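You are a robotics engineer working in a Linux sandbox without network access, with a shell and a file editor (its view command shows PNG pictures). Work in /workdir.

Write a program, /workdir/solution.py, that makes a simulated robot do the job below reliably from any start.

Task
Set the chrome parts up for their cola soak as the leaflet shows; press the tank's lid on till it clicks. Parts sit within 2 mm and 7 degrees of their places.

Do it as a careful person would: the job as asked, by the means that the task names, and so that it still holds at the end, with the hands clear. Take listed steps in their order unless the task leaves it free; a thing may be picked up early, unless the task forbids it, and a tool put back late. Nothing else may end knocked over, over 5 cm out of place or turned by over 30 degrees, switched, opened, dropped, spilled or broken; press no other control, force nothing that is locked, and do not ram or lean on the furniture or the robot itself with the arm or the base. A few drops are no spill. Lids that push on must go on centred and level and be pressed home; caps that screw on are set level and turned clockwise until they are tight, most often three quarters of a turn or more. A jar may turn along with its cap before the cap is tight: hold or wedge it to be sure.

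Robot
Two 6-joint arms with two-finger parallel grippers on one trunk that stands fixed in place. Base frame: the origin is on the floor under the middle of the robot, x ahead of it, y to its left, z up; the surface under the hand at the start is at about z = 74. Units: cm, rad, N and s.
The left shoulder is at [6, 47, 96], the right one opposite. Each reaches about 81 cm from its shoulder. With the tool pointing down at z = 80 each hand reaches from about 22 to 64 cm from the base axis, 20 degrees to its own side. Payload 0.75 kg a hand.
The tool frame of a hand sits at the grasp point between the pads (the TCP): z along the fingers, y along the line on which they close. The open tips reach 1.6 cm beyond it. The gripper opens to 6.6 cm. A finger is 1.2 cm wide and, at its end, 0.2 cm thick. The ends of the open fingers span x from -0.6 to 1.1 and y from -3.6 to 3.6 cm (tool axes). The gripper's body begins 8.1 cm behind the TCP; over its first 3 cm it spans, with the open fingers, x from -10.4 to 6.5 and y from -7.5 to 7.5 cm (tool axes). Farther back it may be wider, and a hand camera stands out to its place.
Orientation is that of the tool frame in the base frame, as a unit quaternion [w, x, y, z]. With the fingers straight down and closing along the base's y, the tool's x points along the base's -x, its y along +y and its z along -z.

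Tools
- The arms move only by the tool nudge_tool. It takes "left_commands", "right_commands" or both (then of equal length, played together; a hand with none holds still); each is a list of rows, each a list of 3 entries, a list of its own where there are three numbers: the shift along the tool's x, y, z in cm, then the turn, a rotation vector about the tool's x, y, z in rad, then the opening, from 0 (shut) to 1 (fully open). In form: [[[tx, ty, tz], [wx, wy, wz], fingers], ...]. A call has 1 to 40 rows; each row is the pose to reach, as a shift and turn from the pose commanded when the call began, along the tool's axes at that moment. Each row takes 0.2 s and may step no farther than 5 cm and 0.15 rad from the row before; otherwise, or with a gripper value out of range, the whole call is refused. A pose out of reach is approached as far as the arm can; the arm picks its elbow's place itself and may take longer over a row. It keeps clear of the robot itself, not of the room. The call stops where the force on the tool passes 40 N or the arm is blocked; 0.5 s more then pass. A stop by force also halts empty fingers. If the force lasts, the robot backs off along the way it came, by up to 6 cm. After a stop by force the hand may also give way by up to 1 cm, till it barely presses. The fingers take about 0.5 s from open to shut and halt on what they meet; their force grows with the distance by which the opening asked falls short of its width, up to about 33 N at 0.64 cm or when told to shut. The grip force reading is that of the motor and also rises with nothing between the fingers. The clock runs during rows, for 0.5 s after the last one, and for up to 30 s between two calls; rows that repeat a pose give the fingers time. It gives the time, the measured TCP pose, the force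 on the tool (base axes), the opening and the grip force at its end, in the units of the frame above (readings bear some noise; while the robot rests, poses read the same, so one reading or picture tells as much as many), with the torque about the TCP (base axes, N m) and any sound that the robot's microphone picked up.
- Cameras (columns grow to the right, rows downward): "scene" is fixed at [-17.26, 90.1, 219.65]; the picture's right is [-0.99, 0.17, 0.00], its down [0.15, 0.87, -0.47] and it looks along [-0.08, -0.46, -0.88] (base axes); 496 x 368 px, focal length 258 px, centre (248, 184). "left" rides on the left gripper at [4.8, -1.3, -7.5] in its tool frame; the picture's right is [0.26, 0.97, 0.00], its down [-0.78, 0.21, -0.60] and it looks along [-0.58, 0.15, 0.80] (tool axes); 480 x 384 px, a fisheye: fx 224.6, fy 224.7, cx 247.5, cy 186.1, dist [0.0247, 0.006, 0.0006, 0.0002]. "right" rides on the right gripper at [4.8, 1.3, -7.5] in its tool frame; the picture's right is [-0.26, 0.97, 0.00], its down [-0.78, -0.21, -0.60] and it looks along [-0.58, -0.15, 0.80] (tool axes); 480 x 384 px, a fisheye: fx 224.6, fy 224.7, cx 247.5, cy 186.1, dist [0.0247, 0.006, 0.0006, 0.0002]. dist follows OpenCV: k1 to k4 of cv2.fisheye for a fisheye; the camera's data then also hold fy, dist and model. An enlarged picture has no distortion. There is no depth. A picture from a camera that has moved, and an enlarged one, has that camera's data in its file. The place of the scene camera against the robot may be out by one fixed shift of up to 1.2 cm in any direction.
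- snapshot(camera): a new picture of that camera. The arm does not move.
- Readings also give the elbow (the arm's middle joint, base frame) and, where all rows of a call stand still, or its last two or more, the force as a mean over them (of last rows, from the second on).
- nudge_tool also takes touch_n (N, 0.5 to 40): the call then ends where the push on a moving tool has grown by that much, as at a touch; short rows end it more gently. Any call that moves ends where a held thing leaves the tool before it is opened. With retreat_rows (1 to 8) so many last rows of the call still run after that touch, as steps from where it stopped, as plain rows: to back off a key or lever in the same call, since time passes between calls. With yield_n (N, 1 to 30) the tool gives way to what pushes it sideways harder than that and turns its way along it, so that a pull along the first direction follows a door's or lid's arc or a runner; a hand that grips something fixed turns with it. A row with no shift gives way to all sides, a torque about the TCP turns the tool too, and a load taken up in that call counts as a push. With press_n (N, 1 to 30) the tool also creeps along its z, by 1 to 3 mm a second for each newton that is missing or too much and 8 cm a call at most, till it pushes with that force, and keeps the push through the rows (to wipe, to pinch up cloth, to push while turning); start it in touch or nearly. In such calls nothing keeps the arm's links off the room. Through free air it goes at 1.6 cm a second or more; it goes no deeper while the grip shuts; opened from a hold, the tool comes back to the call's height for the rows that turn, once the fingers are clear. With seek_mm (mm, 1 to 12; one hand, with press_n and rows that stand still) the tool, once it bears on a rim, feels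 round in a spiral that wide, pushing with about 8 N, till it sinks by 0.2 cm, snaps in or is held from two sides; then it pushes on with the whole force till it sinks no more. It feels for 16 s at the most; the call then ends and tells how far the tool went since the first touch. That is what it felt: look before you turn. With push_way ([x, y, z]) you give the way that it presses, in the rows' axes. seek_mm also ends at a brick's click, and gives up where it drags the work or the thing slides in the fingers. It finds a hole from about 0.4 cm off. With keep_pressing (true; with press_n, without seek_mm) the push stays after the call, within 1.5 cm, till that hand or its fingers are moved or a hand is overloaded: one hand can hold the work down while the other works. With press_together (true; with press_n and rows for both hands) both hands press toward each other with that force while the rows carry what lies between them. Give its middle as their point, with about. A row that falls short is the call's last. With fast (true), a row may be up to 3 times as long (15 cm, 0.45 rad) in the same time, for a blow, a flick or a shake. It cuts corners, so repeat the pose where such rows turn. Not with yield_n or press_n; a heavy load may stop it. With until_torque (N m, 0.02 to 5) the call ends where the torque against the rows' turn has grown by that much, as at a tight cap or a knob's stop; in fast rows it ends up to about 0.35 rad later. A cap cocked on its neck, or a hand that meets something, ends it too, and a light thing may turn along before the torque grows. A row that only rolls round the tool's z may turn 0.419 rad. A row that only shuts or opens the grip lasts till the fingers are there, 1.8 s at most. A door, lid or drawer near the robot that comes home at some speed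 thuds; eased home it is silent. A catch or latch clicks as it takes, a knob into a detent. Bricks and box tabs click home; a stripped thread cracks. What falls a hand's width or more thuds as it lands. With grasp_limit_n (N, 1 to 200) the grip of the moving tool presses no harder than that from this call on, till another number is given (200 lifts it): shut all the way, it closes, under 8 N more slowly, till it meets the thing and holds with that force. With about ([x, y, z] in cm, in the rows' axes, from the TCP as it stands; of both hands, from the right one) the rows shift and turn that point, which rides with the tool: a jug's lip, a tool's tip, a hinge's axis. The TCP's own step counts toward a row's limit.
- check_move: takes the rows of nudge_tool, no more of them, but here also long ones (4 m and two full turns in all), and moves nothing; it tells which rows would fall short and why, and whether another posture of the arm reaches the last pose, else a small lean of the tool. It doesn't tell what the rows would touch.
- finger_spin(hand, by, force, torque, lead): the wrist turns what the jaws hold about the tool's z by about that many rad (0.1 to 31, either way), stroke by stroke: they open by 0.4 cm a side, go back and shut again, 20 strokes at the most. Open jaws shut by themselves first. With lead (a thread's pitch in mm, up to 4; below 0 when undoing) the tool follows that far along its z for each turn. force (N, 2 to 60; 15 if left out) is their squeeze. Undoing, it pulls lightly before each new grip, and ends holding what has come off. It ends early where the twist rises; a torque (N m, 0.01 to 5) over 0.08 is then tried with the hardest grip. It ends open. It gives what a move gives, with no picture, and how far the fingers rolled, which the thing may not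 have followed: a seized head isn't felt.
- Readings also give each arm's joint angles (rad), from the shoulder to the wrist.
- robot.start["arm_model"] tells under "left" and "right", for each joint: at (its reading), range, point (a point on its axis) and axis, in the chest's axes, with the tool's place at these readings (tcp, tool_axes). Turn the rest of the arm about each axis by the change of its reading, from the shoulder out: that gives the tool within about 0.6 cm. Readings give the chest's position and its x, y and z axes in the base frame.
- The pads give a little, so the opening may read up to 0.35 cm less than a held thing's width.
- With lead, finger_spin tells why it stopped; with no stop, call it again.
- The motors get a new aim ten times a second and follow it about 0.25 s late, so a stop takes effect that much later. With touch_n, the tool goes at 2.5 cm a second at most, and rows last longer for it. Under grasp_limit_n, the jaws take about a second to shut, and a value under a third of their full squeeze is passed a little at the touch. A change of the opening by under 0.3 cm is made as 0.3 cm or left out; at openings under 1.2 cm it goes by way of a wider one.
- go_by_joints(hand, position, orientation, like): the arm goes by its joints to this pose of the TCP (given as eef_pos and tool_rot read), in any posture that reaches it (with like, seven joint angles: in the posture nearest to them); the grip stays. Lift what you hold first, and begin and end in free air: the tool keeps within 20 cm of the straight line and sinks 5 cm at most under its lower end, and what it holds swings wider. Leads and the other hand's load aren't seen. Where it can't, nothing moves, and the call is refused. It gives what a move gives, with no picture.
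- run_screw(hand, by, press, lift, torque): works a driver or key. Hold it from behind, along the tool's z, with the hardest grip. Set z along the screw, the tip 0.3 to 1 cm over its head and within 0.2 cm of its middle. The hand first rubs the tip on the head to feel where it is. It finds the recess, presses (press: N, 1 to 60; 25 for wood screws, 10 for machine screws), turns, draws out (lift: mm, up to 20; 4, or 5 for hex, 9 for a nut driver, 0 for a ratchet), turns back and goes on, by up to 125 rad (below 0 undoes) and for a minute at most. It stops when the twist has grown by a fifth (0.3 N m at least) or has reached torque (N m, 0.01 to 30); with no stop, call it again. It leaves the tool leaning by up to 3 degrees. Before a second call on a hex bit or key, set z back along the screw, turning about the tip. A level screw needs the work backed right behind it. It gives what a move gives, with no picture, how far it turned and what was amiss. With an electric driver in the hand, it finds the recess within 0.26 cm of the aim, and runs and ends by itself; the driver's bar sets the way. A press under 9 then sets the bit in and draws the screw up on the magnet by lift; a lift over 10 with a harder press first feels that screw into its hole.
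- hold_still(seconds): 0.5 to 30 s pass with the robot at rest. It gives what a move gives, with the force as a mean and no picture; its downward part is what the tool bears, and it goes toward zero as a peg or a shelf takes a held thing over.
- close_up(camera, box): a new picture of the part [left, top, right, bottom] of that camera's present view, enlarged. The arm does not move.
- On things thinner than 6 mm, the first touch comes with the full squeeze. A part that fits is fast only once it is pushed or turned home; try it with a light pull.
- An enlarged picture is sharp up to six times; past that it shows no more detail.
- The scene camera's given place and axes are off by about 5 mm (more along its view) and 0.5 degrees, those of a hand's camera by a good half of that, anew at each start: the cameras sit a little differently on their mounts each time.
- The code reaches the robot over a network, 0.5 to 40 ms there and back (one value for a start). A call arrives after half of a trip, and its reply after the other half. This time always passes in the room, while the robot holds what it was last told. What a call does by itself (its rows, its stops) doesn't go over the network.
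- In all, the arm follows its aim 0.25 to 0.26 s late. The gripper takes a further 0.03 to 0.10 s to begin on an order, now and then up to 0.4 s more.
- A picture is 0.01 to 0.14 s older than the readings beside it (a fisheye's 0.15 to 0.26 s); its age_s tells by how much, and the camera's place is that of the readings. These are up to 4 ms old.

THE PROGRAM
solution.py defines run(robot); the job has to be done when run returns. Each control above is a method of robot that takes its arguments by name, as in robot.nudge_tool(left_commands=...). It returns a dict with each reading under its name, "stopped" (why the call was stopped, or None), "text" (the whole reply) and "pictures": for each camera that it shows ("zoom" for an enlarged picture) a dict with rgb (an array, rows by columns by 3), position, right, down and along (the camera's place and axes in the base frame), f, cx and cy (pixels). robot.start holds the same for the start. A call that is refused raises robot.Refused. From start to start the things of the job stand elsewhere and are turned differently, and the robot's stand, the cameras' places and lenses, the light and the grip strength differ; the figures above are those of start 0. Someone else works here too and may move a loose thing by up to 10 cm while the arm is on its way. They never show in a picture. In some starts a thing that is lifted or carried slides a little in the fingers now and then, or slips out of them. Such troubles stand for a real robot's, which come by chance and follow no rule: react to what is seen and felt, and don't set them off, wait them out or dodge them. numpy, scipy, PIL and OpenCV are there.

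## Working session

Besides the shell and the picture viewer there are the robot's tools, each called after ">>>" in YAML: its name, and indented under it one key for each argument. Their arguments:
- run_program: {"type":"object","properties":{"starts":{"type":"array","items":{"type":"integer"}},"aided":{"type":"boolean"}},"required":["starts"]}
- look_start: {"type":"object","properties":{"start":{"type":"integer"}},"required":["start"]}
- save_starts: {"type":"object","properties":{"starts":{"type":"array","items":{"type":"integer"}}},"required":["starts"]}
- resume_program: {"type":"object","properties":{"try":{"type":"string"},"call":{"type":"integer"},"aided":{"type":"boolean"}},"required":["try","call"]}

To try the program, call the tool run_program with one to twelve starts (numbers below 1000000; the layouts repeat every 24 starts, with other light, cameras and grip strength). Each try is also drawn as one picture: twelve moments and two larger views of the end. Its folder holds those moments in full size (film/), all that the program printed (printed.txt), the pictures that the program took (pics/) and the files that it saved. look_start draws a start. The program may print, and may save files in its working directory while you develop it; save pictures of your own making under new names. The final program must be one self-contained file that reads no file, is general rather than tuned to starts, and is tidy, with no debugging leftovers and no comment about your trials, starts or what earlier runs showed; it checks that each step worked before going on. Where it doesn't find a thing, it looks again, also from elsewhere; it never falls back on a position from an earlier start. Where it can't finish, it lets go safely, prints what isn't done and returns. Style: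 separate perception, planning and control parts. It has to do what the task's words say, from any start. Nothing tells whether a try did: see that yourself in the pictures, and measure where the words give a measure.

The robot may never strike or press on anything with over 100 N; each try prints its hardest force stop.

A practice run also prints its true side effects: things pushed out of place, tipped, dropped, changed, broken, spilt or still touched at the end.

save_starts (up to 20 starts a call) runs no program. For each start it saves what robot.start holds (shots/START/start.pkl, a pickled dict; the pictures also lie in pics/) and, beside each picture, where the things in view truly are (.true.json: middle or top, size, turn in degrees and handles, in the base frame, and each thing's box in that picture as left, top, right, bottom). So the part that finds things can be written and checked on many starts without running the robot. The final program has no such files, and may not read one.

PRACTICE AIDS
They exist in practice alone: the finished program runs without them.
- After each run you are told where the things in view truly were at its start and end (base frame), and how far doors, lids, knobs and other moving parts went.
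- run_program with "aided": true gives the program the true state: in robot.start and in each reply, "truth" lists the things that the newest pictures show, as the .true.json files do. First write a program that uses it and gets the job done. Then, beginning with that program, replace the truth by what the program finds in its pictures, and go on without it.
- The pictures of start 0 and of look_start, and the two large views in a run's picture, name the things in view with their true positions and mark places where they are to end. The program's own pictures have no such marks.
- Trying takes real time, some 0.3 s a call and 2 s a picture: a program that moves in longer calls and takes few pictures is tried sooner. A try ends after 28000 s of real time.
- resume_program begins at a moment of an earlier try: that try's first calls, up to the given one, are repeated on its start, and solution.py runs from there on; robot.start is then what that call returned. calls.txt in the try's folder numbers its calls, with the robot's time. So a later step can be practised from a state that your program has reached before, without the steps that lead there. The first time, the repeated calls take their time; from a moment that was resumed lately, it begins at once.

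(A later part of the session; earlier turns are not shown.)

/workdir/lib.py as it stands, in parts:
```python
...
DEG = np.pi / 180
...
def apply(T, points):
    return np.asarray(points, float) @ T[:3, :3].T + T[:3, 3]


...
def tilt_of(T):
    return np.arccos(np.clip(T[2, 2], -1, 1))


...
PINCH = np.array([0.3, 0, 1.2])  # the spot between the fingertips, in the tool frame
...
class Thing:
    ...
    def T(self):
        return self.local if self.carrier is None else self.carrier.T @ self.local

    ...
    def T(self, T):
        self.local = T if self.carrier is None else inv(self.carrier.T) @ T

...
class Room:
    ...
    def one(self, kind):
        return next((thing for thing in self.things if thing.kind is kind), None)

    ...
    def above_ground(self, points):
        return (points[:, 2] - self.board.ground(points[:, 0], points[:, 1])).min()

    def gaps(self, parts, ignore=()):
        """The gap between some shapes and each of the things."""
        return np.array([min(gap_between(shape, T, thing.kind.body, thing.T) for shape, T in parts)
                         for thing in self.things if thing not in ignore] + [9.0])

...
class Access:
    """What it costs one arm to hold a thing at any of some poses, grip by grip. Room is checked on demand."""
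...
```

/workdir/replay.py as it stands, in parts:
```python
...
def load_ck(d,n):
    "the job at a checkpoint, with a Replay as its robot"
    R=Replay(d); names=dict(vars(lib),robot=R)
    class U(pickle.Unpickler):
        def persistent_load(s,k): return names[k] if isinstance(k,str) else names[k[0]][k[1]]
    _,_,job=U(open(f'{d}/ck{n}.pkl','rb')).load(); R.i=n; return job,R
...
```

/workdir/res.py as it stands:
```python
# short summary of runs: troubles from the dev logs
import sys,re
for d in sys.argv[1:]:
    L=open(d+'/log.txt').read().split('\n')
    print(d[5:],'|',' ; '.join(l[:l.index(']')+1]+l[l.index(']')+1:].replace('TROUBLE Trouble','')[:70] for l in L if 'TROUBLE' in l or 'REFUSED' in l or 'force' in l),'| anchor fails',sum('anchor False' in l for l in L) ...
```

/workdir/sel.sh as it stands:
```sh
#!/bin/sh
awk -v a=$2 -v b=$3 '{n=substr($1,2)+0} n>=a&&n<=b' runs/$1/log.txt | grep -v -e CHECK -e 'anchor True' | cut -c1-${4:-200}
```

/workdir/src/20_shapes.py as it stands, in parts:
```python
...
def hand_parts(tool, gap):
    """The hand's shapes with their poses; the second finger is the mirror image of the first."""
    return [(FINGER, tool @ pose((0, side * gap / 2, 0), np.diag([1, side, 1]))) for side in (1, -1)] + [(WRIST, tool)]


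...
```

>>> run_program:
  starts: [125,126,127,128,129,130,131,132,133,134,135,136]

```text
start 125: the program ran to its end; ended at 731 s after 613 calls; force stops 0; side effects: none; picture: runs/042_start125/film.png
truly, at the start (base frame, cm): yellow soak rack middle [61.4, 18.3, 76.9], turned -81.0 degrees; large chrome rim middle [41.8, 33.2, 75.3], turned -4.0 degrees; large chrome rim middle [33.4, 21.6, 74.9], turned -74.0 degrees; large chrome grille middle [36.3, 0.3, 75.9], turned -5.0 degrees; long chrome bumper middle [42.2, -14.5, 75.9], turned -32.0 degrees; small red funnel middle [35.4, -28.8, 75.6], turned 82.0 degrees; blue tank lid middle [59.8, -27.5, 76.0], turned -90.0 degrees; wooden funnel stand middle [45.3, -25.5, 75.6], turned -90.0 degrees; glass soak tank middle [57.8, -4.0, 77.7], turned -90.0 degrees
truly, at the end (base frame, cm): yellow soak rack middle [45.4, 3.0, 77.4], turned -92.0 degrees; large chrome rim middle [45.2, -1.7, 76.4], turned 158.0 degrees; large chrome rim middle [45.6, 7.7, 76.4], turned -135.0 degrees; large chrome grille middle [49.0, 2.9, 77.0], turned -92.0 degrees; long chrome bumper middle [41.8, 3.1, 76.8], turned -91.0 degrees; small red funnel middle [45.4, 3.1, 83.5], turned -52.0 degrees; blue tank lid middle [45.4, 3.0, 81.4], turned -91.0 degrees; shipping label middle [45.5, -48.0, 81.5], turned -90.0 degrees; wooden funnel stand middle [45.3, -25.5, 75.6], turned -90.0 degrees; label feeder middle [48.1, -48.0, 77.7], turned -90.0 degrees; teal club t-shirt middle [50.5, 49.1, 78.1], its own corners (two of the hem, then the upper outer ends) [[36.9, 53.5, 74.2], [50.5, 50.9, 74.1], [41.9, 41.4, 74.3], [43.5, 57.0, 74.1]], the middle of its top edge [64.4, 48.2, 74.9], 13%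 lying open; brown carton left wall middle [28.0, -64.0, 74.8], turned to 2.0 degrees (shut 90.0, open 0.0); brown carton left bottom flap middle [19.5, -64.0, 74.8], turned to 0.0 degrees (shut 90.0, open 0.0); brown carton left top flap middle [36.5, -64.0, 74.8], turned to 0.0 degrees (shut 90.0, open 0.0); brown carton middle [28.0, -67.5, 74.2], turned -90.0 degrees; blue rim set box middle [48.0, -62.5, 75.5], turned -90.0 degrees
truly, parts that move: brown carton left wall turns from 90 (shut) to 0 (open) degrees: 2 at the start, 2 to 2 on the way, 2 at the end; brown carton left bottom flap turns from 90 (shut) to 0 (open) degrees: 0 at the start, 0 to 0 on the way, 0 at the end; brown carton left top flap turns from 90 (shut) to 0 (open) degrees: 0 at the start, 0 to 0 on the way, 0 at the end; brown carton front bottom flap turns from 90 (shut) to 0 (open) degrees: 0 at the start, 0 to 0 on the way, 0 at the end; brown carton front top flap turns from 90 (shut) to 0 (open) degrees: 0 at the start, 0 to 0 on the way, 0 at the end

start 126: the program ran to its end; ended at 830 s after 681 calls; force stops 0; side effects: none; picture: runs/042_start126/film.png
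truly, at the start (base frame, cm): yellow soak rack middle [59.3, 23.5, 76.9], turned -90.0 degrees; large chrome rim middle [42.9, 28.2, 75.5], turned -135.0 degrees; large chrome rim middle [46.9, 5.7, 75.5], turned -151.0 degrees; large chrome grille middle [31.4, -2.0, 75.5], turned -108.0 degrees; long chrome bumper middle [41.2, -4.9, 75.9], turned 149.0 degrees; small red funnel middle [37.1, -23.7, 76.5], turned -119.0 degrees; blue tank lid middle [59.8, -22.5, 76.0], turned -90.0 degrees; wooden funnel stand middle [45.3, -20.5, 75.6], turned -90.0 degrees; shipping label middle [45.5, -43.0, 81.5], turned -90.0 degrees; glass soak tank middle [57.8, 1.0, 77.7], turned -90.0 degrees; label feeder middle [48.1, -43.0, 77.7], turned -90.0 degrees; green project board middle [64.8, 1.0, 74.3], turned -90.0 degrees
truly, at the end (base frame, cm): yellow soak rack middle [44.7, -1.4, 77.4], turned -101.0 degrees; large chrome rim middle [45.6, 3.2, 76.4], turned -58.0 degrees; large chrome rim middle [43.8, -6.1, 76.4], turned -147.0 degrees; large chrome grille middle [48.3, -2.1, 77.0], turned 79.0 degrees; long chrome bumper middle [41.2, -0.7, 76.8], turned 79.0 degrees; small red funnel middle [44.7, -1.5, 83.5], turned 28.0 degrees; blue tank lid middle [44.7, -1.5, 81.4], turned -101.0 degrees; shipping label middle [45.5, -43.0, 81.5], turned -90.0 degrees; label feeder middle [48.1, -43.0, 77.7], turned -90.0 degrees; wooden funnel stand middle [45.3, -20.5, 75.6], turned -90.0 degrees; brown carton left wall middle [28.0, -59.0, 74.8], turned to 2.0 degrees (shut 90.0, open 0.0); brown carton left bottom flap middle [19.5, -59.0, 74.8], turned to 0.0 degrees (shut 90.0, open 0.0); brown carton left top flap middle [36.5, -59.0, 74.8], turned to 0.0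 degrees (shut 90.0, open 0.0); teal club t-shirt middle [50.5, 54.1, 78.1], its own corners (two of the hem, then the upper outer ends) [[36.9, 58.5, 74.2], [50.5, 55.9, 74.1], [41.9, 46.4, 74.3], [43.5, 62.0, 74.1]], the middle of its top edge [64.4, 53.2, 74.9], 13% lying open; brown carton middle [28.0, -62.5, 74.2], turned -90.0 degrees; brown carton front bottom flap middle [19.1, -62.5, 74.2], turned to 0.0 degrees (shut 90.0, open 0.0)
truly, parts that move: brown carton left wall turns from 90 (shut) to 0 (open) degrees: 2 at the start, 2 to 2 on the way, 2 at the end; brown carton left bottom flap turns from 90 (shut) to 0 (open) degrees: 0 at the start, 0 to 0 on the way, 0 at the end; brown carton left top flap turns from 90 (shut) to 0 (open) degrees: 0 at the start, 0 to 0 on the way, 0 at the end; brown carton front bottom flap turns from 90 (shut) to 0 (open) degrees: 0 at the start, 0 to 0 on the way, 0 at the end; brown carton front top flap turns from 90 (shut) to 0 (open) degrees: 0 at the start, 0 to 0 on the way, 0 at the end
Trouble: the rim does not show where it should be

start 127: the program ran to its end; ended at 821 s after 654 calls; force stops 0; side effects: none; picture: runs/042_start127/film.png
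truly, at the start (base frame, cm): yellow soak rack middle [59.3, 23.5, 76.9], turned -90.0 degrees; large chrome rim middle [49.7, 28.3, 75.5], turned 20.0 degrees; large chrome rim middle [62.8, 12.7, 75.5], turned 5.0 degrees; large chrome grille middle [30.2, 22.5, 75.5], turned -90.0 degrees; long chrome bumper middle [44.3, -8.9, 75.9], turned -166.0 degrees; small red funnel middle [38.3, 0.4, 77.1], turned -80.0 degrees; blue tank lid middle [58.5, -22.5, 76.0], turned 1.0 degrees; wooden funnel stand middle [45.3, -20.5, 75.6], turned -90.0 degrees; shipping label middle [45.5, -43.0, 81.5], turned -90.0 degrees; label feeder middle [48.1, -43.0, 77.7], turned -90.0 degrees; glass soak tank middle [57.8, 1.0, 77.7], turned -90.0 degrees; green project board middle [64.8, 1.0, 74.3], turned -90.0 degrees
truly, at the end (base frame, cm): yellow soak rack middle [46.6, 6.8, 77.4], turned -78.0 degrees; large chrome rim middle [45.7, 11.4, 76.4], turned -27.0 degrees; large chrome rim middle [47.6, 2.2, 76.4], turned -45.0 degrees; large chrome grille middle [50.2, 7.5, 77.0], turned 102.0 degrees; long chrome bumper middle [43.1, 6.0, 76.8], turned -78.0 degrees; small red funnel middle [46.7, 6.6, 83.5], turned -139.0 degrees; blue tank lid middle [46.7, 6.7, 81.4], turned 102.0 degrees; shipping label middle [45.5, -43.0, 81.5], turned -90.0 degrees; label feeder middle [48.1, -43.0, 77.7], turned -90.0 degrees; brown carton left wall middle [28.0, -59.0, 74.8], turned to 2.0 degrees (shut 90.0, open 0.0); brown carton left bottom flap middle [19.5, -59.0, 74.8], turned to 0.0 degrees (shut 90.0, open 0.0); wooden funnel stand middle [45.3, -20.5, 75.6], turned -90.0 degrees; brown carton left top flap middle [36.5, -59.0, 74.8], turned to 0.0 degrees (shut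 90.0, open 0.0); brown carton middle [28.0, -62.5, 74.2], turned -90.0 degrees; teal club t-shirt middle [50.5, 54.1, 78.1], its own corners (two of the hem, then the upper outer ends) [[36.9, 58.5, 74.2], [50.5, 55.9, 74.1], [41.9, 46.4, 74.3], [43.5, 62.0, 74.1]], the middle of its top edge [64.4, 53.2, 74.9], 13% lying open; brown carton front bottom flap middle [19.1, -62.5, 74.2], turned to 0.0 degrees (shut 90.0, open 0.0)
truly, parts that move: brown carton left wall turns from 90 (shut) to 0 (open) degrees: 2 at the start, 2 to 2 on the way, 2 at the end; brown carton left bottom flap turns from 90 (shut) to 0 (open) degrees: 0 at the start, 0 to 0 on the way, 0 at the end; brown carton left top flap turns from 90 (shut) to 0 (open) degrees: 0 at the start, 0 to 0 on the way, 0 at the end; brown carton front bottom flap turns from 90 (shut) to 0 (open) degrees: 0 at the start, 0 to 0 on the way, 0 at the end; brown carton front top flap turns from 90 (shut) to 0 (open) degrees: 0 at the start, 0 to 0 on the way, 0 at the end

start 128: the program ran to its end; ended at 769 s after 686 calls; force stops 0; side effects: none; picture: runs/042_start128/film.png
truly, at the start (base frame, cm): yellow soak rack middle [35.4, 12.3, 76.7], turned 94.0 degrees; large chrome rim middle [40.0, 28.2, 75.5], turned 76.0 degrees; large chrome rim middle [61.5, 14.4, 75.5], turned 45.0 degrees; large chrome grille middle [43.2, -4.4, 76.1], turned -77.0 degrees; long chrome bumper middle [38.2, -10.9, 75.9], turned 104.0 degrees; small red funnel middle [36.8, -24.9, 76.5], turned 156.0 degrees; blue tank lid middle [61.0, -23.3, 76.0], turned 179.0 degrees; wooden funnel stand middle [45.3, -25.5, 75.6], turned -90.0 degrees; glass soak tank middle [57.8, -4.0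, 77.7], turned -90.0 degrees; shipping label middle [45.5, -48.0, 81.5], turned -90.0 degrees
truly, at the end (base frame, cm): yellow soak rack middle [44.0, -7.6, 77.4], turned -79.0 degrees; large chrome rim middle [43.1, -2.9, 76.4], turned 27.0 degrees; large chrome rim middle [45.0, -12.2, 76.4], turned -16.0 degrees; large chrome grille middle [47.6, -6.9, 77.0], turned -79.0 degrees; long chrome bumper middle [40.6, -8.3, 76.8], turned -79.0 degrees; small red funnel middle [44.0, -7.5, 83.5], turned 36.0 degrees; blue tank lid middle [44.0, -7.6, 81.4], turned -79.0 degrees; shipping label middle [45.5, -48.0, 81.5], turned -90.0 degrees; wooden funnel stand middle [45.3, -25.5, 75.6], turned -90.0 degrees; label feeder middle [48.1, -48.0, 77.7], turned -90.0 degrees; teal club t-shirt middle [50.5, 49.1, 78.1], its own corners (two of the hem, then the upper outer ends) [[36.9, 53.5, 74.2], [50.5, 50.9, 74.1], [41.9, 41.4, 74.3], [43.5, 57.0, 74.1]], the middle of its top edge [64.4, 48.2, 74.9], 13% lying open; brown carton left wall middle [28.0, -64.0, 74.8], turned to 2.0 degrees (shut 90.0, open 0.0); brown carton left bottom flap middle [19.5, -64.0, 74.8], turned to 0.0 degrees (shut 90.0, open 0.0); brown carton left top flap middle [36.5, -64.0, 74.8], turned to 0.0 degrees (shut 90.0, open 0.0); brown carton middle [28.0, -67.5, 74.2], turned -90.0 degrees; glass soak tank middle [44.0, -7.6, 77.7], turned -79.0 degrees
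truly, parts that move: brown carton left wall turns from 90 (shut) to 0 (open) degrees: 2 at the start, 2 to 2 on the way, 2 at the end; brown carton left bottom flap turns from 90 (shut) to 0 (open) degrees: 0 at the start, 0 to 0 on the way, 0 at the end; brown carton left top flap turns from 90 (shut) to 0 (open) degrees: 0 at the start, 0 to 0 on the way, 0 at the end; brown carton front bottom flap turns from 90 (shut) to 0 (open) degrees: 0 at the start, 0 to 0 on the way, 0 at the end; brown carton front top flap turns from 90 (shut) to 0 (open) degrees: 0 at the start, 0 to 0 on the way, 0 at the end

start 129: the program ran to its end; ended at 1616 s after 1013 calls; force stops 0; side effects: none; picture: runs/042_start129/film.png
truly, at the start (base frame, cm): yellow soak rack middle [60.8, 25.1, 76.9], turned -115.0 degrees; large chrome rim middle [52.4, 41.7, 75.5], turned -89.0 degrees; large chrome rim middle [29.5, 13.4, 74.9], turned 142.0 degrees; large chrome grille middle [42.1, -2.9, 76.1], turned 172.0 degrees; long chrome bumper middle [34.7, -15.2, 74.7], turned -107.0 degrees; small red funnel middle [38.6, 6.9, 77.1], turned 81.0 degrees; blue tank lid middle [59.0, -15.4, 76.0], turned -108.0 degrees; wooden funnel stand middle [45.3, -15.5, 75.6], turned -90.0 degrees; shipping label middle [45.5, -38.0, 81.5], turned -90.0 degrees; glass soak tank middle [57.8, 6.0, 77.7], turned -90.0 degrees
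truly, at the end (base frame, cm): yellow soak rack middle [45.4, 5.0, 77.4], turned -98.0 degrees; large chrome rim middle [46.1, 9.6, 76.4], turned 175.0 degrees; large chrome rim middle [44.8, 0.3, 76.4], turned -61.0 degrees; large chrome grille middle [49.0, 4.5, 77.0], turned -98.0 degrees; long chrome bumper middle [34.7, -15.2, 74.7], turned -107.0 degrees; small red funnel middle [43.2, 19.8, 76.2], turned -41.0 degrees; blue tank lid middle [59.0, -15.4, 76.0], turned -108.0 degrees; shipping label middle [45.5, -38.0, 81.5], turned -90.0 degrees; label feeder middle [48.1, -38.0, 77.7], turned -90.0 degrees; brown carton left wall middle [28.0, -54.0, 74.8], turned to 2.0 degrees (shut 90.0, open 0.0); brown carton left bottom flap middle [19.5, -54.0, 74.8], turned to 0.0 degrees (shut 90.0, open 0.0); brown carton left top flap middle [36.5, -54.0, 74.8], turned to 0.0 degrees (shut 90.0, open 0.0); brown carton middle [28.0, -57.5, 74.2], turned -90.0 degrees; brown carton front bottom flap middle [19.1, -57.5, 74.2], turned to 0.0 degrees (shut 90.0, open 0.0); brown carton front top flap middle [36.9, -57.5, 74.2], turned to 0.0 degrees (shut 90.0, open 0.0); blue rim set box middle [48.0, -52.5, 75.5], turned -90.0 degrees
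truly, parts that move: brown carton left wall turns from 90 (shut) to 0 (open) degrees: 2 at the start, 2 to 2 on the way, 2 at the end; brown carton left bottom flap turns from 90 (shut) to 0 (open) degrees: 0 at the start, 0 to 0 on the way, 0 at the end; brown carton left top flap turns from 90 (shut) to 0 (open) degrees: 0 at the start, 0 to 0 on the way, 0 at the end; brown carton front bottom flap turns from 90 (shut) to 0 (open) degrees: 0 at the start, 0 to 0 on the way, 0 at the end; brown carton front top flap turns from 90 (shut) to 0 (open) degrees: 0 at the start, 0 to 0 on the way, 0 at the end; brown carton back top flap turns from 90 (shut) to 0 (open) degrees: 0 at the start, 0 to 0 on the way, 0 at the end
Trouble: the funnel does not show where it should be
Trouble: no hand can bring the bumper to its place
Trouble: no hand can bring the bumper to its place
Trouble: no hand can bring the bumper to its place
Trouble: no hand can bring the bumper to its place
Trouble: no hand can bring the bumper to its place
Trouble: no hand can bring the bumper to its place
Trouble: no hand can bring the bumper to its place
Trouble: no hand can bring the bumper to its place
Trouble: no hand can bring the bumper to its place
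Trouble: no hand can bring the bumper to its place
Trouble: no hand can bring the bumper to its place
Not done: the bumper into the long slot
Not done: the lid onto the tank
Not done: the funnel into the lid's neck

start 130: the program ran to its end; ended at 936 s after 774 calls; force stops 0; side effects: none; picture: runs/042_start130/film.png
truly, at the start (base frame, cm): yellow soak rack middle [35.4, 11.7, 76.7], turned 88.0 degrees; large chrome rim middle [49.0, 30.5, 75.5], turned -78.0 degrees; large chrome rim middle [36.3, -6.6, 75.2], turned 12.0 degrees; large chrome grille middle [55.8, 17.3, 76.1], turned 76.0 degrees; long chrome bumper middle [36.5, -17.1, 75.8], turned -67.0 degrees; small red funnel middle [44.8, -0.3, 77.1], turned -7.0 degrees; blue tank lid middle [58.9, -21.7, 76.0], turned 76.0 degrees; wooden funnel stand middle [45.3, -20.5, 75.6], turned -90.0 degrees; shipping label middle [45.5, -43.0, 81.5], turned -90.0 degrees; glass soak tank middle [57.8, 1.0, 77.7], turned -90.0 degrees; label feeder middle [48.1, -43.0, 77.7], turned -90.0 degrees; green project board middle [64.8, 1.0, 74.3], turned -90.0 degrees
truly, at the end (base frame, cm): yellow soak rack middle [44.2, 4.3, 77.4], turned -77.0 degrees; large chrome rim middle [43.1, 8.9, 76.4], turned -154.0 degrees; large chrome rim middle [45.3, -0.2, 76.4], turned -33.0 degrees; large chrome grille middle [47.7, 5.1, 77.0], turned 103.0 degrees; long chrome bumper middle [40.7, 3.5, 76.8], turned -77.0 degrees; small red funnel middle [44.3, 4.3, 83.5], turned 22.0 degrees; blue tank lid middle [44.3, 4.2, 81.4], turned 104.0 degrees; shipping label middle [45.5, -43.0, 81.5], turned -90.0 degrees; label feeder middle [48.1, -43.0, 77.7], turned -90.0 degrees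; brown carton left wall middle [28.0, -59.0, 74.8], turned to 2.0 degrees (shut 90.0, open 0.0); brown carton left bottom flap middle [19.5, -59.0, 74.8], turned to 0.0 degrees (shut 90.0, open 0.0); wooden funnel stand middle [45.3, -20.5, 75.6], turned -90.0 degrees; brown carton left top flap middle [36.5, -59.0, 74.8], turned to 0.0 degrees (shut 90.0, open 0.0); brown carton middle [28.0, -62.5, 74.2], turned -90.0 degrees; teal club t-shirt middle [50.5, 54.1, 78.1], its own corners (two of the hem, then the upper outer ends) [[36.9, 58.5, 74.2], [50.5, 55.9, 74.1], [41.9, 46.4, 74.3], [43.5, 62.0, 74.1]], the middle of its top edge [64.4, 53.2, 74.9], 13% lying open; brown carton front bottom flap middle [19.1, -62.5, 74.2], turned to 0.0 degrees (shut 90.0, open 0.0)
truly, parts that move: brown carton left wall turns from 90 (shut) to 0 (open) degrees: 2 at the start, 2 to 2 on the way, 2 at the end; brown carton left bottom flap turns from 90 (shut) to 0 (open) degrees: 0 at the start, 0 to 0 on the way, 0 at the end; brown carton left top flap turns from 90 (shut) to 0 (open) degrees: 0 at the start, 0 to 0 on the way, 0 at the end; brown carton front bottom flap turns from 90 (shut) to 0 (open) degrees: 0 at the start, 0 to 0 on the way, 0 at the end; brown carton front top flap turns from 90 (shut) to 0 (open) degrees: 0 at the start, 0 to 0 on the way, 0 at the end
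Trouble: the funnel does not show where it should be

start 131: the program ran to its end; ended at 734 s after 647 calls; force stops 0; side effects: none; picture: runs/042_start131/film.png
truly, at the start (base frame, cm): yellow soak rack middle [60.5, 32.2, 76.9], turned -117.0 degrees; large chrome rim middle [41.7, 39.9, 75.5], turned 5.0 degrees; large chrome rim middle [45.4, -2.8, 75.5], turned 166.0 degrees; large chrome grille middle [36.1, 2.7, 75.5], turned 74.0 degrees; long chrome bumper middle [38.8, -9.0, 75.9], turned -173.0 degrees; small red funnel middle [38.2, -18.6, 77.1], turned -96.0 degrees; blue tank lid middle [59.8, -17.5, 76.0], turned -90.0 degrees; wooden funnel stand middle [45.3, -15.5, 75.6], turned -90.0 degrees; shipping label middle [45.5, -38.0, 81.5], turned -90.0 degrees; label feeder middle [48.1, -38.0, 77.7], turned -90.0 degrees; glass soak tank middle [57.8, 6.0, 77.7], turned -90.0 degrees; green project board middle [64.8, 6.0, 74.3], turned -90.0 degrees; blue rim set box middle [48.0, -52.5, 75.5], turned -90.0 degrees; brown carton left top flap middle [36.5, -54.0, 74.8], turned to 0.0 degrees (shut 90.0, open 0.0)
truly, at the end (base frame, cm): yellow soak rack middle [43.7, 3.5, 77.4], turned -85.0 degrees; large chrome rim middle [43.3, 8.2, 76.4], turned -69.0 degrees; large chrome rim middle [44.1, -1.1, 76.4], turned -68.0 degrees; large chrome grille middle [47.3, 3.8, 77.0], turned 95.0 degrees; long chrome bumper middle [40.2, 3.3, 76.8], turned -85.0 degrees; small red funnel middle [43.7, 3.6, 83.5], turned 83.0 degrees; blue tank lid middle [43.7, 3.6, 81.4], turned -86.0 degrees; shipping label middle [45.5, -38.0, 81.5], turned -90.0 degrees; brown carton left wall middle [28.0, -54.0, 74.8],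 turned to 2.0 degrees (shut 90.0, open 0.0); label feeder middle [48.1, -38.0, 77.7], turned -90.0 degrees; brown carton left bottom flap middle [19.5, -54.0, 74.8], turned to 0.0 degrees (shut 90.0, open 0.0); brown carton left top flap middle [36.5, -54.0, 74.8], turned to 0.0 degrees (shut 90.0, open 0.0); brown carton middle [28.0, -57.5, 74.2], turned -90.0 degrees; brown carton front bottom flap middle [19.1, -57.5, 74.2], turned to 0.0 degrees (shut 90.0, open 0.0); brown carton front top flap middle [36.9, -57.5, 74.2], turned to 0.0 degrees (shut 90.0, open 0.0); blue rim set box middle [48.0, -52.5, 75.5], turned -90.0 degrees
truly, parts that move: brown carton left top flap turns from 90 (shut) to 0 (open) degrees: 0 at the start, 0 to 0 on the way, 0 at the end; brown carton left wall turns from 90 (shut) to 0 (open) degrees: 2 at the start, 2 to 2 on the way, 2 at the end; brown carton left bottom flap turns from 90 (shut) to 0 (open) degrees: 0 at the start, 0 to 0 on the way, 0 at the end; brown carton front bottom flap turns from 90 (shut) to 0 (open) degrees: 0 at the start, 0 to 0 on the way, 0 at the end; brown carton front top flap turns from 90 (shut) to 0 (open) degrees: 0 at the start, 0 to 0 on the way, 0 at the end

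start 132: the program ran to its end; ended at 829 s after 715 calls; force stops 0; side effects: none; picture: runs/042_start132/film.png
truly, at the start (base frame, cm): yellow soak rack middle [59.3, 13.5, 76.9], turned -90.0 degrees; large chrome rim middle [46.2, 27.5, 75.4], turned 26.0 degrees; large chrome rim middle [30.7, 16.1, 74.9], turned -44.0 degrees; large chrome grille middle [45.4, 10.5, 76.1], turned -130.0 degrees; long chrome bumper middle [35.6, 4.0, 75.8], turned 179.0 degrees; small red funnel middle [35.4, -10.7, 75.6], turned 27.0 degrees; blue tank lid middle [59.8, -32.5, 76.0], turned -90.0 degrees; wooden funnel stand middle [45.3, -30.5, 75.6], turned -90.0 degrees; glass soak tank middle [57.8, -9.0, 77.7], turned -90.0 degrees; green project board middle [64.8, -9.0, 74.3], turned -90.0 degrees; shipping label middle [45.5, -53.0, 81.5], turned -90.0 degrees; teal club t-shirt middle [50.5, 44.1, 78.1], its own corners (two of the hem, then the upper outer ends) [[36.9, 48.5, 74.2], [50.5, 45.9, 74.1], [41.9, 36.4, 74.3], [43.5, 52.0, 74.1]], the middle of its top edge [64.4, 43.2, 74.9], 13% lying open; label feeder middle [48.1, -53.0, 77.7], turned -90.0 degrees
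truly, at the end (base frame, cm): yellow soak rack middle [44.2, 0.5, 77.4], turned -79.0 degrees; large chrome rim middle [45.1, -4.1, 76.4], turned -158.0 degrees; large chrome rim middle [43.3, 5.1, 76.4], turned 99.0 degrees; large chrome grille middle [47.7, 1.2, 77.0], turned 101.0 degrees; long chrome bumper middle [40.7, -0.1, 76.8], turned -79.0 degrees; small red funnel middle [44.2, 0.4, 83.5], turned 175.0 degrees; blue tank lid middle [44.2, 0.4, 81.4], turned -79.0 degrees; shipping label middle [45.5, -53.0, 81.5], turned -90.0 degrees; wooden funnel stand middle [45.3, -30.5, 75.6], turned -90.0 degrees; teal club t-shirt middle [50.5, 44.1, 78.1], its own corners (two of the hem, then the upper outer ends) [[36.9, 48.5, 74.2], [50.5, 45.9, 74.1], [41.9, 36.4, 74.3], [43.5, 52.0, 74.1]], the middle of its top edge [64.4, 43.2, 74.9], 13% lying open; label feeder middle [48.1, -53.0, 77.7], turned -90.0 degrees; brown carton left wall middle [28.0, -69.0, 74.8], turned to 2.0 degrees (shut 90.0, open 0.0); brown carton left bottom flap middle [19.5, -69.0, 74.8], turned to 0.0 degrees (shut 90.0, open 0.0); brown carton left top flap middle [36.5, -69.0, 74.8], turned to 0.0 degrees (shut 90.0, open 0.0)
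truly, parts that move: brown carton left wall turns from 90 (shut) to 0 (open) degrees: 2 at the start, 2 to 2 on the way, 2 at the end; brown carton left bottom flap turns from 90 (shut) to 0 (open) degrees: 0 at the start, 0 to 0 on the way, 0 at the end; brown carton left top flap turns from 90 (shut) to 0 (open) degrees: 0 at the start, 0 to 0 on the way, 0 at the end; brown carton front top flap turns from 90 (shut) to 0 (open) degrees: 0 at the start, 0 to 0 on the way, 0 at the end

start 133: the program ran to its end; ended at 746 s after 632 calls; force stops 0; side effects: none; picture: runs/042_start133/film.png
truly, at the start (base frame, cm): yellow soak rack middle [34.8, 12.8, 76.7], turned -104.0 degrees; large chrome rim middle [46.2, 28.8, 75.5], turned -111.0 degrees; large chrome rim middle [41.2, -1.0, 75.5], turned 101.0 degrees; large chrome grille middle [38.2, -10.7, 76.1], turned 46.0 degrees; long chrome bumper middle [57.6, 19.5, 75.9], turned 79.0 degrees; small red funnel middle [37.0, -29.3, 76.5], turned 76.0 degrees; blue tank lid middle [59.8, -27.5, 76.0], turned -90.0 degrees; wooden funnel stand middle [45.3, -25.5, 75.6], turned -90.0 degrees; glass soak tank middle [57.8, -4.0, 77.7], turned -90.0 degrees
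truly, at the end (base frame, cm): yellow soak rack middle [44.5, -7.8, 77.4], turned -81.0 degrees; large chrome rim middle [45.2, -12.4, 76.4], turned 31.0 degrees; large chrome rim middle [43.7, -3.2, 76.4], turned 175.0 degrees; large chrome grille middle [48.0, -7.1, 77.0], turned -81.0 degrees; long chrome bumper middle [41.0, -8.4, 76.8], turned -81.0 degrees; small red funnel middle [44.5, -7.7, 83.5], turned -130.0 degrees; blue tank lid middle [44.4, -7.7, 81.4], turned -79.0 degrees; shipping label middle [45.5, -48.0, 81.5], turned -90.0 degrees; wooden funnel stand middle [45.3, -25.5, 75.6], turned -90.0 degrees; label feeder middle [48.1, -48.0, 77.7], turned -90.0 degrees; teal club t-shirt middle [50.5, 49.1, 78.1], its own corners (two of the hem, then the upper outer ends) [[36.9, 53.5, 74.2], [50.5, 50.9, 74.1], [41.9, 41.4, 74.3], [43.5, 57.0, 74.1]], the middle of its top edge [64.4, 48.2, 74.9], 13% lying open; brown carton left wall middle [28.0, -64.0, 74.8], turned to 2.0 degrees (shut 90.0, open 0.0); brown carton left bottom flap middle [19.5, -64.0, 74.8], turned to 0.0 degrees (shut 90.0, open 0.0); brown carton left top flap middle [36.5, -64.0, 74.8], turned to 0.0 degrees (shut 90.0, open 0.0); glass soak tank middle [44.4, -7.7, 77.7], turned -79.0 degrees; brown carton middle [28.0, -67.5, 74.2], turned -90.0 degrees
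truly, parts that move: brown carton left wall turns from 90 (shut) to 0 (open) degrees: 2 at the start, 2 to 2 on the way, 2 at the end; brown carton left bottom flap turns from 90 (shut) to 0 (open) degrees: 0 at the start, 0 to 0 on the way, 0 at the end; brown carton left top flap turns from 90 (shut) to 0 (open) degrees: 0 at the start, 0 to 0 on the way, 0 at the end; brown carton front bottom flap turns from 90 (shut) to 0 (open) degrees: 0 at the start, 0 to 0 on the way, 0 at the end; brown carton front top flap turns from 90 (shut) to 0 (open) degrees: 0 at the start, 0 to 0 on the way, 0 at the end

start 134: the program ran to its end; ended at 1505 s after 1094 calls; force stops 0; side effects: none; picture: runs/042_start134/film.png
truly, at the start (base frame, cm): yellow soak rack middle [59.3, 18.5, 76.9], turned -90.0 degrees; large chrome rim middle [60.6, 29.3, 75.5], turned 13.0 degrees; large chrome rim middle [36.7, 10.8, 75.3], turned -145.0 degrees; large chrome grille middle [40.1, 0.2, 76.1], turned -126.0 degrees; long chrome bumper middle [41.3, -7.1, 75.9], turned -172.0 degrees; small red funnel middle [37.0, -19.2, 76.5], turned -46.0 degrees; blue tank lid middle [58.6, -29.1, 76.0], turned 87.0 degrees; wooden funnel stand middle [45.3, -25.5, 75.6], turned -90.0 degrees; shipping label middle [45.5, -48.0, 81.5], turned -90.0 degrees; glass soak tank middle [57.8, -4.0, 77.7], turned -90.0 degrees; label feeder middle [48.1, -48.0, 77.7], turned -90.0 degrees; teal club t-shirt middle [50.5, 49.1, 78.1], its own corners (two of the hem, then the upper outer ends) [[36.9, 53.5, 74.2], [50.5, 50.9, 74.1], [41.9, 41.4, 74.3], [43.5, 57.0, 74.1]], the middle of its top edge [64.4, 48.2, 74.9], 13% lying open; green project board middle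 [64.8, -4.0, 74.3], turned -90.0 degrees
truly, at the end (base frame, cm): yellow soak rack middle [43.2, -8.0, 77.4], turned -77.0 degrees; large chrome rim middle [44.2, -12.5, 76.4], turned -5.0 degrees; large chrome rim middle [42.1, -3.4, 76.4], turned -88.0 degrees; large chrome grille middle [46.7, -7.1, 77.0], turned -77.0 degrees; long chrome bumper middle [39.7, -8.7, 76.8], turned -77.0 degrees; small red funnel middle [37.0, -19.2, 76.5], turned -46.0 degrees; blue tank lid middle [43.2, -8.0, 81.4], turned 103.0 degrees; shipping label middle [45.5, -48.0, 81.5], turned -90.0 degrees; wooden funnel stand middle [45.3, -25.5, 75.6], turned -90.0 degrees; label feeder middle [48.1, -48.0, 77.7], turned -90.0 degrees; teal club t-shirt middle [50.5, 49.1, 78.1], its own corners (two of the hem, then the upper outer ends) [[36.9, 53.5, 74.2], [50.5, 50.9, 74.1], [41.9, 41.4, 74.3], [43.5, 57.0, 74.1]], the middle of its top edge [64.4, 48.2, 74.9], 13% lying open; brown carton left wall middle [28.0, -64.0, 74.8], turned to 2.0 degrees (shut 90.0, open 0.0); brown carton left bottom flap middle [19.5, -64.0, 74.8], turned to 0.0 degrees (shut 90.0, open 0.0); brown carton left top flap middle [36.5, -64.0, 74.8], turned to 0.0 degrees (shut 90.0, open 0.0); glass soak tank middle [43.2, -8.0, 77.7], turned -77.0 degrees; brown carton middle [28.0, -67.5, 74.2], turned -90.0 degrees
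truly, parts that move: brown carton left wall turns from 90 (shut) to 0 (open) degrees: 2 at the start, 2 to 2 on the way, 2 at the end; brown carton left bottom flap turns from 90 (shut) to 0 (open) degrees: 0 at the start, 0 to 0 on the way, 0 at the end; brown carton left top flap turns from 90 (shut) to 0 (open) degrees: 0 at the start, 0 to 0 on the way, 0 at the end; brown carton front bottom flap turns from 90 (shut) to 0 (open) degrees: 0 at the start, 0 to 0 on the way, 0 at the end; brown carton front top flap turns from 90 (shut) to 0 (open) degrees: 0 at the start, 0 to 0 on the way, 0 at the end
Trouble: the tank is out of reach
Trouble: the tank is out of reach
Trouble: the tank is out of reach
Trouble: the tank is out of reach
Trouble: the tank is out of reach
Trouble: the tank is out of reach
Trouble: the tank is out of reach
Trouble: the tank is out of reach
Trouble: the tank is out of reach
Trouble: the tank is out of reach
Trouble: the tank is out of reach
Trouble: the tank is out of reach
Not done: the funnel into the lid's neck

start 135: the program ran to its end; ended at 715 s after 601 calls; force stops 0; side effects: none; picture: runs/042_start135/film.png
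truly, at the start (base frame, cm): yellow soak rack middle [55.1, 30.1, 76.9], turned -80.0 degrees; large chrome rim middle [36.4, 37.0, 75.2], turned 156.0 degrees; large chrome rim middle [40.4, 29.0, 75.5], turned 50.0 degrees; large chrome grille middle [39.7, 8.3, 76.1], turned -108.0 degrees; long chrome bumper middle [36.3, -13.7, 75.8], turned 127.0 degrees; small red funnel middle [38.8, -2.9, 77.1], turned -115.0 degrees; blue tank lid middle [59.8, -17.5, 76.0], turned -90.0 degrees; wooden funnel stand middle [45.3, -15.5, 75.6], turned -90.0 degrees; shipping label middle [45.5, -38.0, 81.5], turned -90.0 degrees; glass soak tank middle [57.8, 6.0, 77.7], turned -90.0 degrees; label feeder middle [48.1, -38.0, 77.7], turned -90.0 degrees; green project board middle [64.8, 6.0, 74.3], turned -90.0 degrees
truly, at the end (base frame, cm): yellow soak rack middle [44.3, 10.1, 77.4], turned -88.0 degrees; large chrome rim middle [44.5, 5.4, 76.4], turned -114.0 degrees; large chrome rim middle [44.2, 14.8, 76.4], turned 7.0 degrees; large chrome grille middle [47.9, 10.3, 77.0], turned -88.0 degrees; long chrome bumper middle [40.7, 10.0, 76.8], turned -88.0 degrees; small red funnel middle [44.3, 10.1, 83.5], turned -99.0 degrees; blue tank lid middle [44.3, 10.2, 81.4], turned -88.0 degrees; shipping label middle [45.5, -38.0, 81.5], turned -90.0 degrees; brown carton left wall middle [28.0, -54.0, 74.8], turned to 2.0 degrees (shut 90.0, open 0.0); label feeder middle [48.1, -38.0, 77.7], turned -90.0 degrees; brown carton left bottom flap middle [19.5, -54.0, 74.8], turned to 0.0 degrees (shut 90.0, open 0.0); brown carton left top flap middle [36.5, -54.0, 74.8], turned to 0.0 degrees (shut 90.0, open 0.0); brown carton middle [28.0, -57.5, 74.2], turned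 -90.0 degrees; brown carton front bottom flap middle [19.1, -57.5, 74.2], turned to 0.0 degrees (shut 90.0, open 0.0); brown carton front top flap middle [36.9, -57.5, 74.2], turned to 0.0 degrees (shut 90.0, open 0.0); blue rim set box middle [48.0, -52.5, 75.5], turned -90.0 degrees
truly, parts that move: brown carton left wall turns from 90 (shut) to 0 (open) degrees: 2 at the start, 2 to 2 on the way, 2 at the end; brown carton left bottom flap turns from 90 (shut) to 0 (open) degrees: 0 at the start, 0 to 0 on the way, 0 at the end; brown carton left top flap turns from 90 (shut) to 0 (open) degrees: 0 at the start, 0 to 0 on the way, 0 at the end; brown carton front bottom flap turns from 90 (shut) to 0 (open) degrees: 0 at the start, 0 to 0 on the way, 0 at the end; brown carton front top flap turns from 90 (shut) to 0 (open) degrees: 0 at the start, 0 to 0 on the way, 0 at the end

start 136: the program ran to its end; ended at 826 s after 647 calls; force stops 0; side effects: none; picture: runs/042_start136/film.png
truly, at the start (base frame, cm): yellow soak rack middle [58.3, 10.7, 76.9], turned 93.0 degrees; large chrome rim middle [37.3, 22.8, 75.4], turned -10.0 degrees; large chrome rim middle [44.3, -3.9, 75.5], turned -93.0 degrees; large chrome grille middle [38.3, 11.4, 76.1], turned -51.0 degrees; long chrome bumper middle [35.8, -23.0, 75.8], turned 177.0 degrees; small red funnel middle [33.9, -11.9, 76.5], turned -63.0 degrees; blue tank lid middle [60.6, -27.1, 76.0], turned 177.0 degrees; wooden funnel stand middle [45.3, -30.5, 75.6], turned -90.0 degrees; shipping label middle [45.5, -53.0, 81.5], turned -90.0 degrees; label feeder middle [48.1, -53.0, 77.7], turned -90.0 degrees; glass soak tank middle [57.8, -9.0, 77.7], turned -90.0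 degrees
truly, at the end (base frame, cm): yellow soak rack middle [45.7, -10.9, 77.4], turned -78.0 degrees; large chrome rim middle [46.7, -15.4, 76.4], turned -32.0 degrees; large chrome rim middle [44.7, -6.3, 76.4], turned 58.0 degrees; large chrome grille middle [49.2, -10.1, 77.0], turned -78.0 degrees; long chrome bumper middle [42.1, -11.6, 76.8], turned 102.0 degrees; small red funnel middle [45.7, -10.9, 83.5], turned 65.0 degrees; blue tank lid middle [45.7, -10.9, 81.4], turned 102.0 degrees; shipping label middle [45.5, -53.0, 81.5], turned -90.0 degrees; wooden funnel stand middle [45.3, -30.5, 75.6], turned -90.0 degrees; teal club t-shirt middle [50.5, 44.1, 78.1], its own corners (two of the hem, then the upper outer ends) [[36.9, 48.5, 74.2], [50.5, 45.9, 74.1], [41.9, 36.4, 74.3], [43.5, 52.0, 74.1]], the middle of its top edge [64.4, 43.2, 74.9], 13% lying open; label feeder middle [48.1, -53.0, 77.7], turned -90.0 degrees; glass soak tank middle [45.7, -10.9, 77.7], turned -78.0 degrees; brown carton left wall middle [28.0, -69.0, 74.8], turned to 2.0 degrees (shut 90.0, open 0.0); brown carton left bottom flap middle [19.5, -69.0, 74.8], turned to 0.0 degrees (shut 90.0, open 0.0); brown carton left top flap middle [36.5, -69.0, 74.8], turned to 0.0 degrees (shut 90.0, open 0.0)
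truly, parts that move: brown carton left wall turns from 90 (shut) to 0 (open) degrees: 2 at the start, 2 to 2 on the way, 2 at the end; brown carton left bottom flap turns from 90 (shut) to 0 (open) degrees: 0 at the start, 0 to 0 on the way, 0 at the end; brown carton left top flap turns from 90 (shut) to 0 (open) degrees: 0 at the start, 0 to 0 on the way, 0 at the end; brown carton front top flap turns from 90 (shut) to 0 (open) degrees: 0 at the start, 0 to 0 on the way, 0 at the end
```

```bash
cd /workdir && python3 res.py runs/042_* | cut -c1-200; grep -e STOCK -e make_room -e "] move" -e "] drag" -e hand_over runs/042_start129/log.txt | head -12 | cut -c1-260; grep -e STOCK -e "] drag" -e "bring_tank" runs/042_start134/log.txt | head -6 | cut -c1-260; ls runs/042_start129/ck* | tr '\n' ' ' | sed 's/runs.042_start129.//g'
```

```text
042_start125 |  | anchor fails 0 | inserts 7 heights 22 centre 1
042_start126 | [74] ('the rim does not show where it should be') | anchor fails 1 | inserts 7 heights 22 centre 1
042_start127 |  | anchor fails 0 | inserts 8 heights 28 centre 2
042_start128 |  | anchor fails 2 | inserts 7 heights 23 centre 1
042_start129 | [110] ('the funnel does not show where it should be') ; [452] ('no hand can bring the bumper to its place') ; [508] ('no hand can bring the bumper to its place') ; [564] ('no hand can b
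042_start130 | [109] ('the funnel does not show where it should be') | anchor fails 3 | inserts 8 heights 28 centre 2
042_start131 |  | anchor fails 3 | inserts 6 heights 20 centre 0
042_start132 |  | anchor fails 2 | inserts 9 heights 32 centre 3
042_start133 |  | anchor fails 0 | inserts 6 heights 17 centre 0
042_start134 | [609] ('the tank is out of reach') ; [654] ('the tank is out of reach') ; [698] ('the tank is out of reach') ; [742] ('the tank is out of reach') ; [786] ('the tank is out of reach') ; 
042_start135 |  | anchor fails 2 | inserts 7 heights 22 centre 1
042_start136 |  | anchor fails 0 | inserts 6 heights 17 centre 0
[70] STOCK ack(60.5 25.3 77.0 -115/0) lid(58.8 -15.2 76.0 72/0) nel(38.5 7.0 77.1 0/4) ank(57.6 6.2 77.6 -90/0) and(45.1 -15.4 75.6 -0/0) rim(52.2 41.9 75.6 0/1) rim(29.3 13.5 74.9 0/0) lle(41.8 -2.8 76.1 172/2) per(34.6 -15.1 74.5 -107/96)
[70] move right grille 1.3 tilt 13
[103] move left funnel 2.6 tilt 18
[156] STOCK ack(60.5 25.3 77.0 -115/0) lid(58.8 -15.2 76.0 72/0) ank(57.6 6.2 77.6 -90/0) and(45.1 -15.4 75.6 -0/0) rim(52.2 41.9 75.6 0/1) rim(29.3 13.5 74.9 0/0) lle(31.0 -2.2 75.5 -90/0) per(34.6 -15.1 74.5 -107/96) nel(45.9 1.9 76.3 151/63)
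[156] move left funnel 2.1 tilt 9
[190] drag tank 
[452] make_room 
[497] STOCK ack(45.2 5.2 77.5 -98/1) lid(58.8 -15.2 76.0 72/0) ank(45.2 5.3 77.7 -98/0) and(45.1 -15.4 75.6 -0/0) rim(45.8 9.8 76.5 -113/1) rim(44.5 0.5 76.5 -83/1) lle(48.8 4.7 77.1 82/0) per(34.6 -15.1 74.5 -107/96) nel(43.0 20.1 76.3 -155/65)
[508] make_room 
[553] STOCK ack(45.2 5.2 77.4 -98/0) lid(58.8 -15.2 76.0 72/0) ank(45.2 5.2 77.7 -99/0) and(45.1 -15.4 75.6 -0/0) rim(45.8 9.8 76.5 -113/1) rim(44.5 0.5 76.4 -83/1) lle(48.8 4.7 77.1 82/0) per(34.6 -15.1 74.5 -107/96) nel(43.0 20.1 76.3 -155/65)
[564] make_room 
[609] STOCK ack(45.2 5.2 77.4 -98/0) lid(58.8 -15.2 76.0 72/0) ank(45.2 5.3 77.7 -99/0) and(45.1 -15.4 75.6 -0/0) rim(45.8 9.8 76.5 -113/1) rim(44.5 0.5 76.4 -83/1) lle(48.8 4.7 77.0 82/0) per(34.6 -15.1 74.5 -107/96) nel(43.0 20.1 76.3 -155/65)
[68] STOCK ack(60.1 18.3 76.9 -90/0) lid(59.4 -29.3 76.0 87/0) nel(38.0 -19.5 76.5 -1/5) ank(58.6 -4.2 77.6 -90/0) and(46.1 -25.7 75.6 1/0) rim(61.4 29.1 75.5 1/0) rim(37.5 10.6 75.3 2/13) lle(40.9 -0.0 76.1 54/1) per(42.1 -7.4 75.9 8/1)
[68] bring_tank
[136] drag tank 
[609] bring_tank
[609] drag tank 
[654] STOCK ack(43.9 -8.4 77.5 -77/0) lid(44.0 -8.2 81.4 103/0) nel(38.0 -19.5 76.5 -1/5) ank(43.9 -8.3 77.7 -77/0) and(46.1 -25.7 75.6 1/0) rim(45.0 -12.9 76.5 -62/0) rim(42.9 -3.8 76.5 -77/0) lle(47.5 -7.6 77.1 103/0) per(40.5 -9.1 76.9 -78/0)
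ck0.pkl ck1001.pkl ck1012.pkl ck110.pkl ck156.pkl ck215.pkl ck227.pkl ck258.pkl ck269.pkl ck282.pkl ck319.pkl ck330.pkl ck345.pkl ck378.pkl ck389.pkl ck402.pkl ck440.pkl ck452.pkl ck497.pkl ck508.pkl ck553.pkl ck564.pkl ck609.pkl ck620.pkl ck665.pkl ck676.pkl ck70.pkl ck721.pkl ck732.pkl ck777.pkl ck788.pkl ck833.pkl ck844.pkl ck889.pkl ck900.pkl ck945.pkl ck956.pkl 
```

```bash
cd /workdir && cat > q52.py <<'E'
from replay import *
np.set_printoptions(precision=2,suppress=True,linewidth=200)
job,R=load_ck('runs/042_start129',452); room=job.room; b=room.one(bumper_kind)
print(b.T,room.board.near,apply(b.T,b.kind.body.corners).min(0),apply(b.T,b.kind.body.corners).max(0),b.detours)
for arm in job.arms:
    A=Access(room,arm,b,b.T@b.kind.turns,True); c=A.costs.copy()
    for g in np.argsort(c.min(1))[:8]:
        p=c[g].argmin(); tool=A.tools[g,p]; parts=hand_parts(tool,A.grips[g].gap); f=np.vstack([apply(T,s.corners) for s,T in parts[:2]]); w=apply(parts[2][1],parts[2][0].corners)
        print(arm.side,g,'%.2f'%c[g,p],apply(A.grips[g].T,PINCH),'tilt %.0f'%(180-tilt_of(tool)/DEG),'ground %.2f %.2f'%(room.above_ground(f),room.above_ground(w)),'gaps %.2f'%room.gaps(parts,[b]).min())
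E
python3 q52.py; grep -n "def ground_spread" -A16 src/*.py | cut -d- -f3- ; sed -n 120,126p src/20_shapes.py; ./sel.sh 042_start129 60 70
```

```text
[[ -0.29  -0.11  -0.95  35.87]
 [ -0.96  -0.     0.29 -15.49]
 [ -0.03   0.99  -0.1   74.61]
 [  0.     0.     0.     1.  ]] 37.547062074946574 [ 32.39 -20.82  73.59] [37.54 -9.6  75.48] 0
left 65 0.59 [-4.6   0.05  0.95] tilt 35 ground -0.32 2.16 gaps -1.81
left 64 0.69 [-4.6   0.05  0.95] tilt 27 ground -0.28 4.18 gaps -1.28
left 66 1.10 [-4.6   0.05  0.95] tilt 44 ground -0.34 -0.16 gaps -1.94
left 68 1.11 [-4.6   0.05  0.95] tilt 35 ground -0.32 3.64 gaps -1.37
left 69 1.29 [-4.6   0.05  0.95] tilt 27 ground -0.28 4.99 gaps -1.01
left 67 1.69 [-4.6   0.05  0.95] tilt 44 ground -0.34 2.05 gaps -1.40
left 0 inf [0.   0.   2.42] tilt 91 ground -3.12 -10.85 gaps 4.21
left 1 inf [0.   0.   2.42] tilt 96 ground -3.91 -12.07 gaps 4.24
right 62 0.13 [-4.6   0.05  0.95] tilt 13 ground -0.19 7.92 gaps 1.49
right 61 0.13 [-4.6   0.05  0.95] tilt 7 ground -0.14 8.38 gaps 3.02
right 88 0.13 [4.6  0.05 0.95] tilt 13 ground -0.25 7.63 gaps 3.65
right 87 0.15 [4.6  0.05 0.95] tilt 7 ground -0.20 8.09 gaps 4.41
right 60 0.16 [-4.6   0.05  0.95] tilt 6 ground -0.12 8.48 gaps 3.80
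right 63 0.17 [-4.6   0.05  0.95] tilt 19 ground -0.24 6.61 gaps 0.15
right 89 0.18 [4.6  0.05 0.95] tilt 19 ground -0.30 6.32 gaps 3.30
right 90 0.28 [4.6  0.05 0.95] tilt 27 ground -0.34 4.39 gaps 1.91
src/45_detect.py:3:def ground_spread(board, kind, T, shift, turn):
    """How far a thing on the ground may be from T; across the board's edge its tilt is unsure as well."""
    rise, tilt = (0.15, min(6, 15 / kind.body.radius)) if board.astride(kind.body, T) else (0.03, 0.4)
    tilt = tilt if T[2, 2] > 0.9 else max(tilt, 4)
    return spread_of(np.eye(3), (shift, shift, rise), (tilt, tilt, turn), T[:3, :3] @ kind.body.middle)


def clearest_views(views, shape, T, count):
    """The views that show most of a shape at a pose."""
    points = apply(T, shape.points[::4])
    return sorted(views, key=lambda view: -in_sight(view, points).mean()
                  / np.linalg.norm(view.T[:3, 3] - points.mean(0)))[:count]


def chrome_share(views, shape, T):
    """How much of a shape's top is without colour in the views, as chrome is that mirrors the ceiling."""
    facing = shape.face_normals @ T[2, :3]
GRILLE = Shape([np.vstack([block(3.69, 0.475, 0, 0, 3), block(3.81, 0.475, 0, 0.12, 2.88),
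                           block(3.69, 0.595, 0, 0.12, 2.88)])])
BUMPER = Shape([mirrored([(5.57, 0.69, 0), (5.57, 0.69, 1.34), (5.57, 0.41, 1.93)], 0, 1)]
               + [np.vstack([outline(0.4 - inset, 0.69 - inset, 0.26 - inset, z, (x, 0))
                             for inset, z in ((0, 1.2), (0, 2.37), (0.08, 2.6), (0.22, 2.7))]) for x in (-2.69, 2.69)])
LID = Shape([block(8.55, 6.55, 0.45, 0, 1.12), turned((1.5, 1.12), (1.5, 2.78))],
            [(outline(7.42, 5.42, 0, 1.12), UP), (circle(0.78, 2.78), UP)], spacing=0.4)
[63] fit grille q0.64 seen 42 (-0.7 -0.5 0.9 mm; -1.5 0.9 -0.0 deg)
[70] fit bumper q0.48 seen 29 (0.6 0.3 1.2 mm; 0.5 -3.0 0.5 deg)
[70] STOCK ack(60.5 25.3 77.0 -115/0) lid(58.8 -15.2 76.0 72/0) nel(38.5 7.0 77.1 0/4) ank(57.6 6.2 77.6 -90/0) and(45.1 -15.4 75.6 -0/0) rim(52.2 41.9 75.6 0/1) rim(29.3 13.5 74.9 0/0) lle(41.8 -2.8 
[70] STATE ack(60.55 25.27 74.68 -115/0) lid(58.77 -15.23 74.58 72/0) nel(38.58 6.84 74.57 0/4) ank(57.57 6.19 74.53 -90/0) and(45.07 -15.35 74.59 -0/0) rim(52.14 41.88 74.68 0/1) rim(29.29 13.55 74.0
[70] bring_tank
[70] move right grille 1.3 tilt 13
[70] pick right grille 1.3 tilt 13
```

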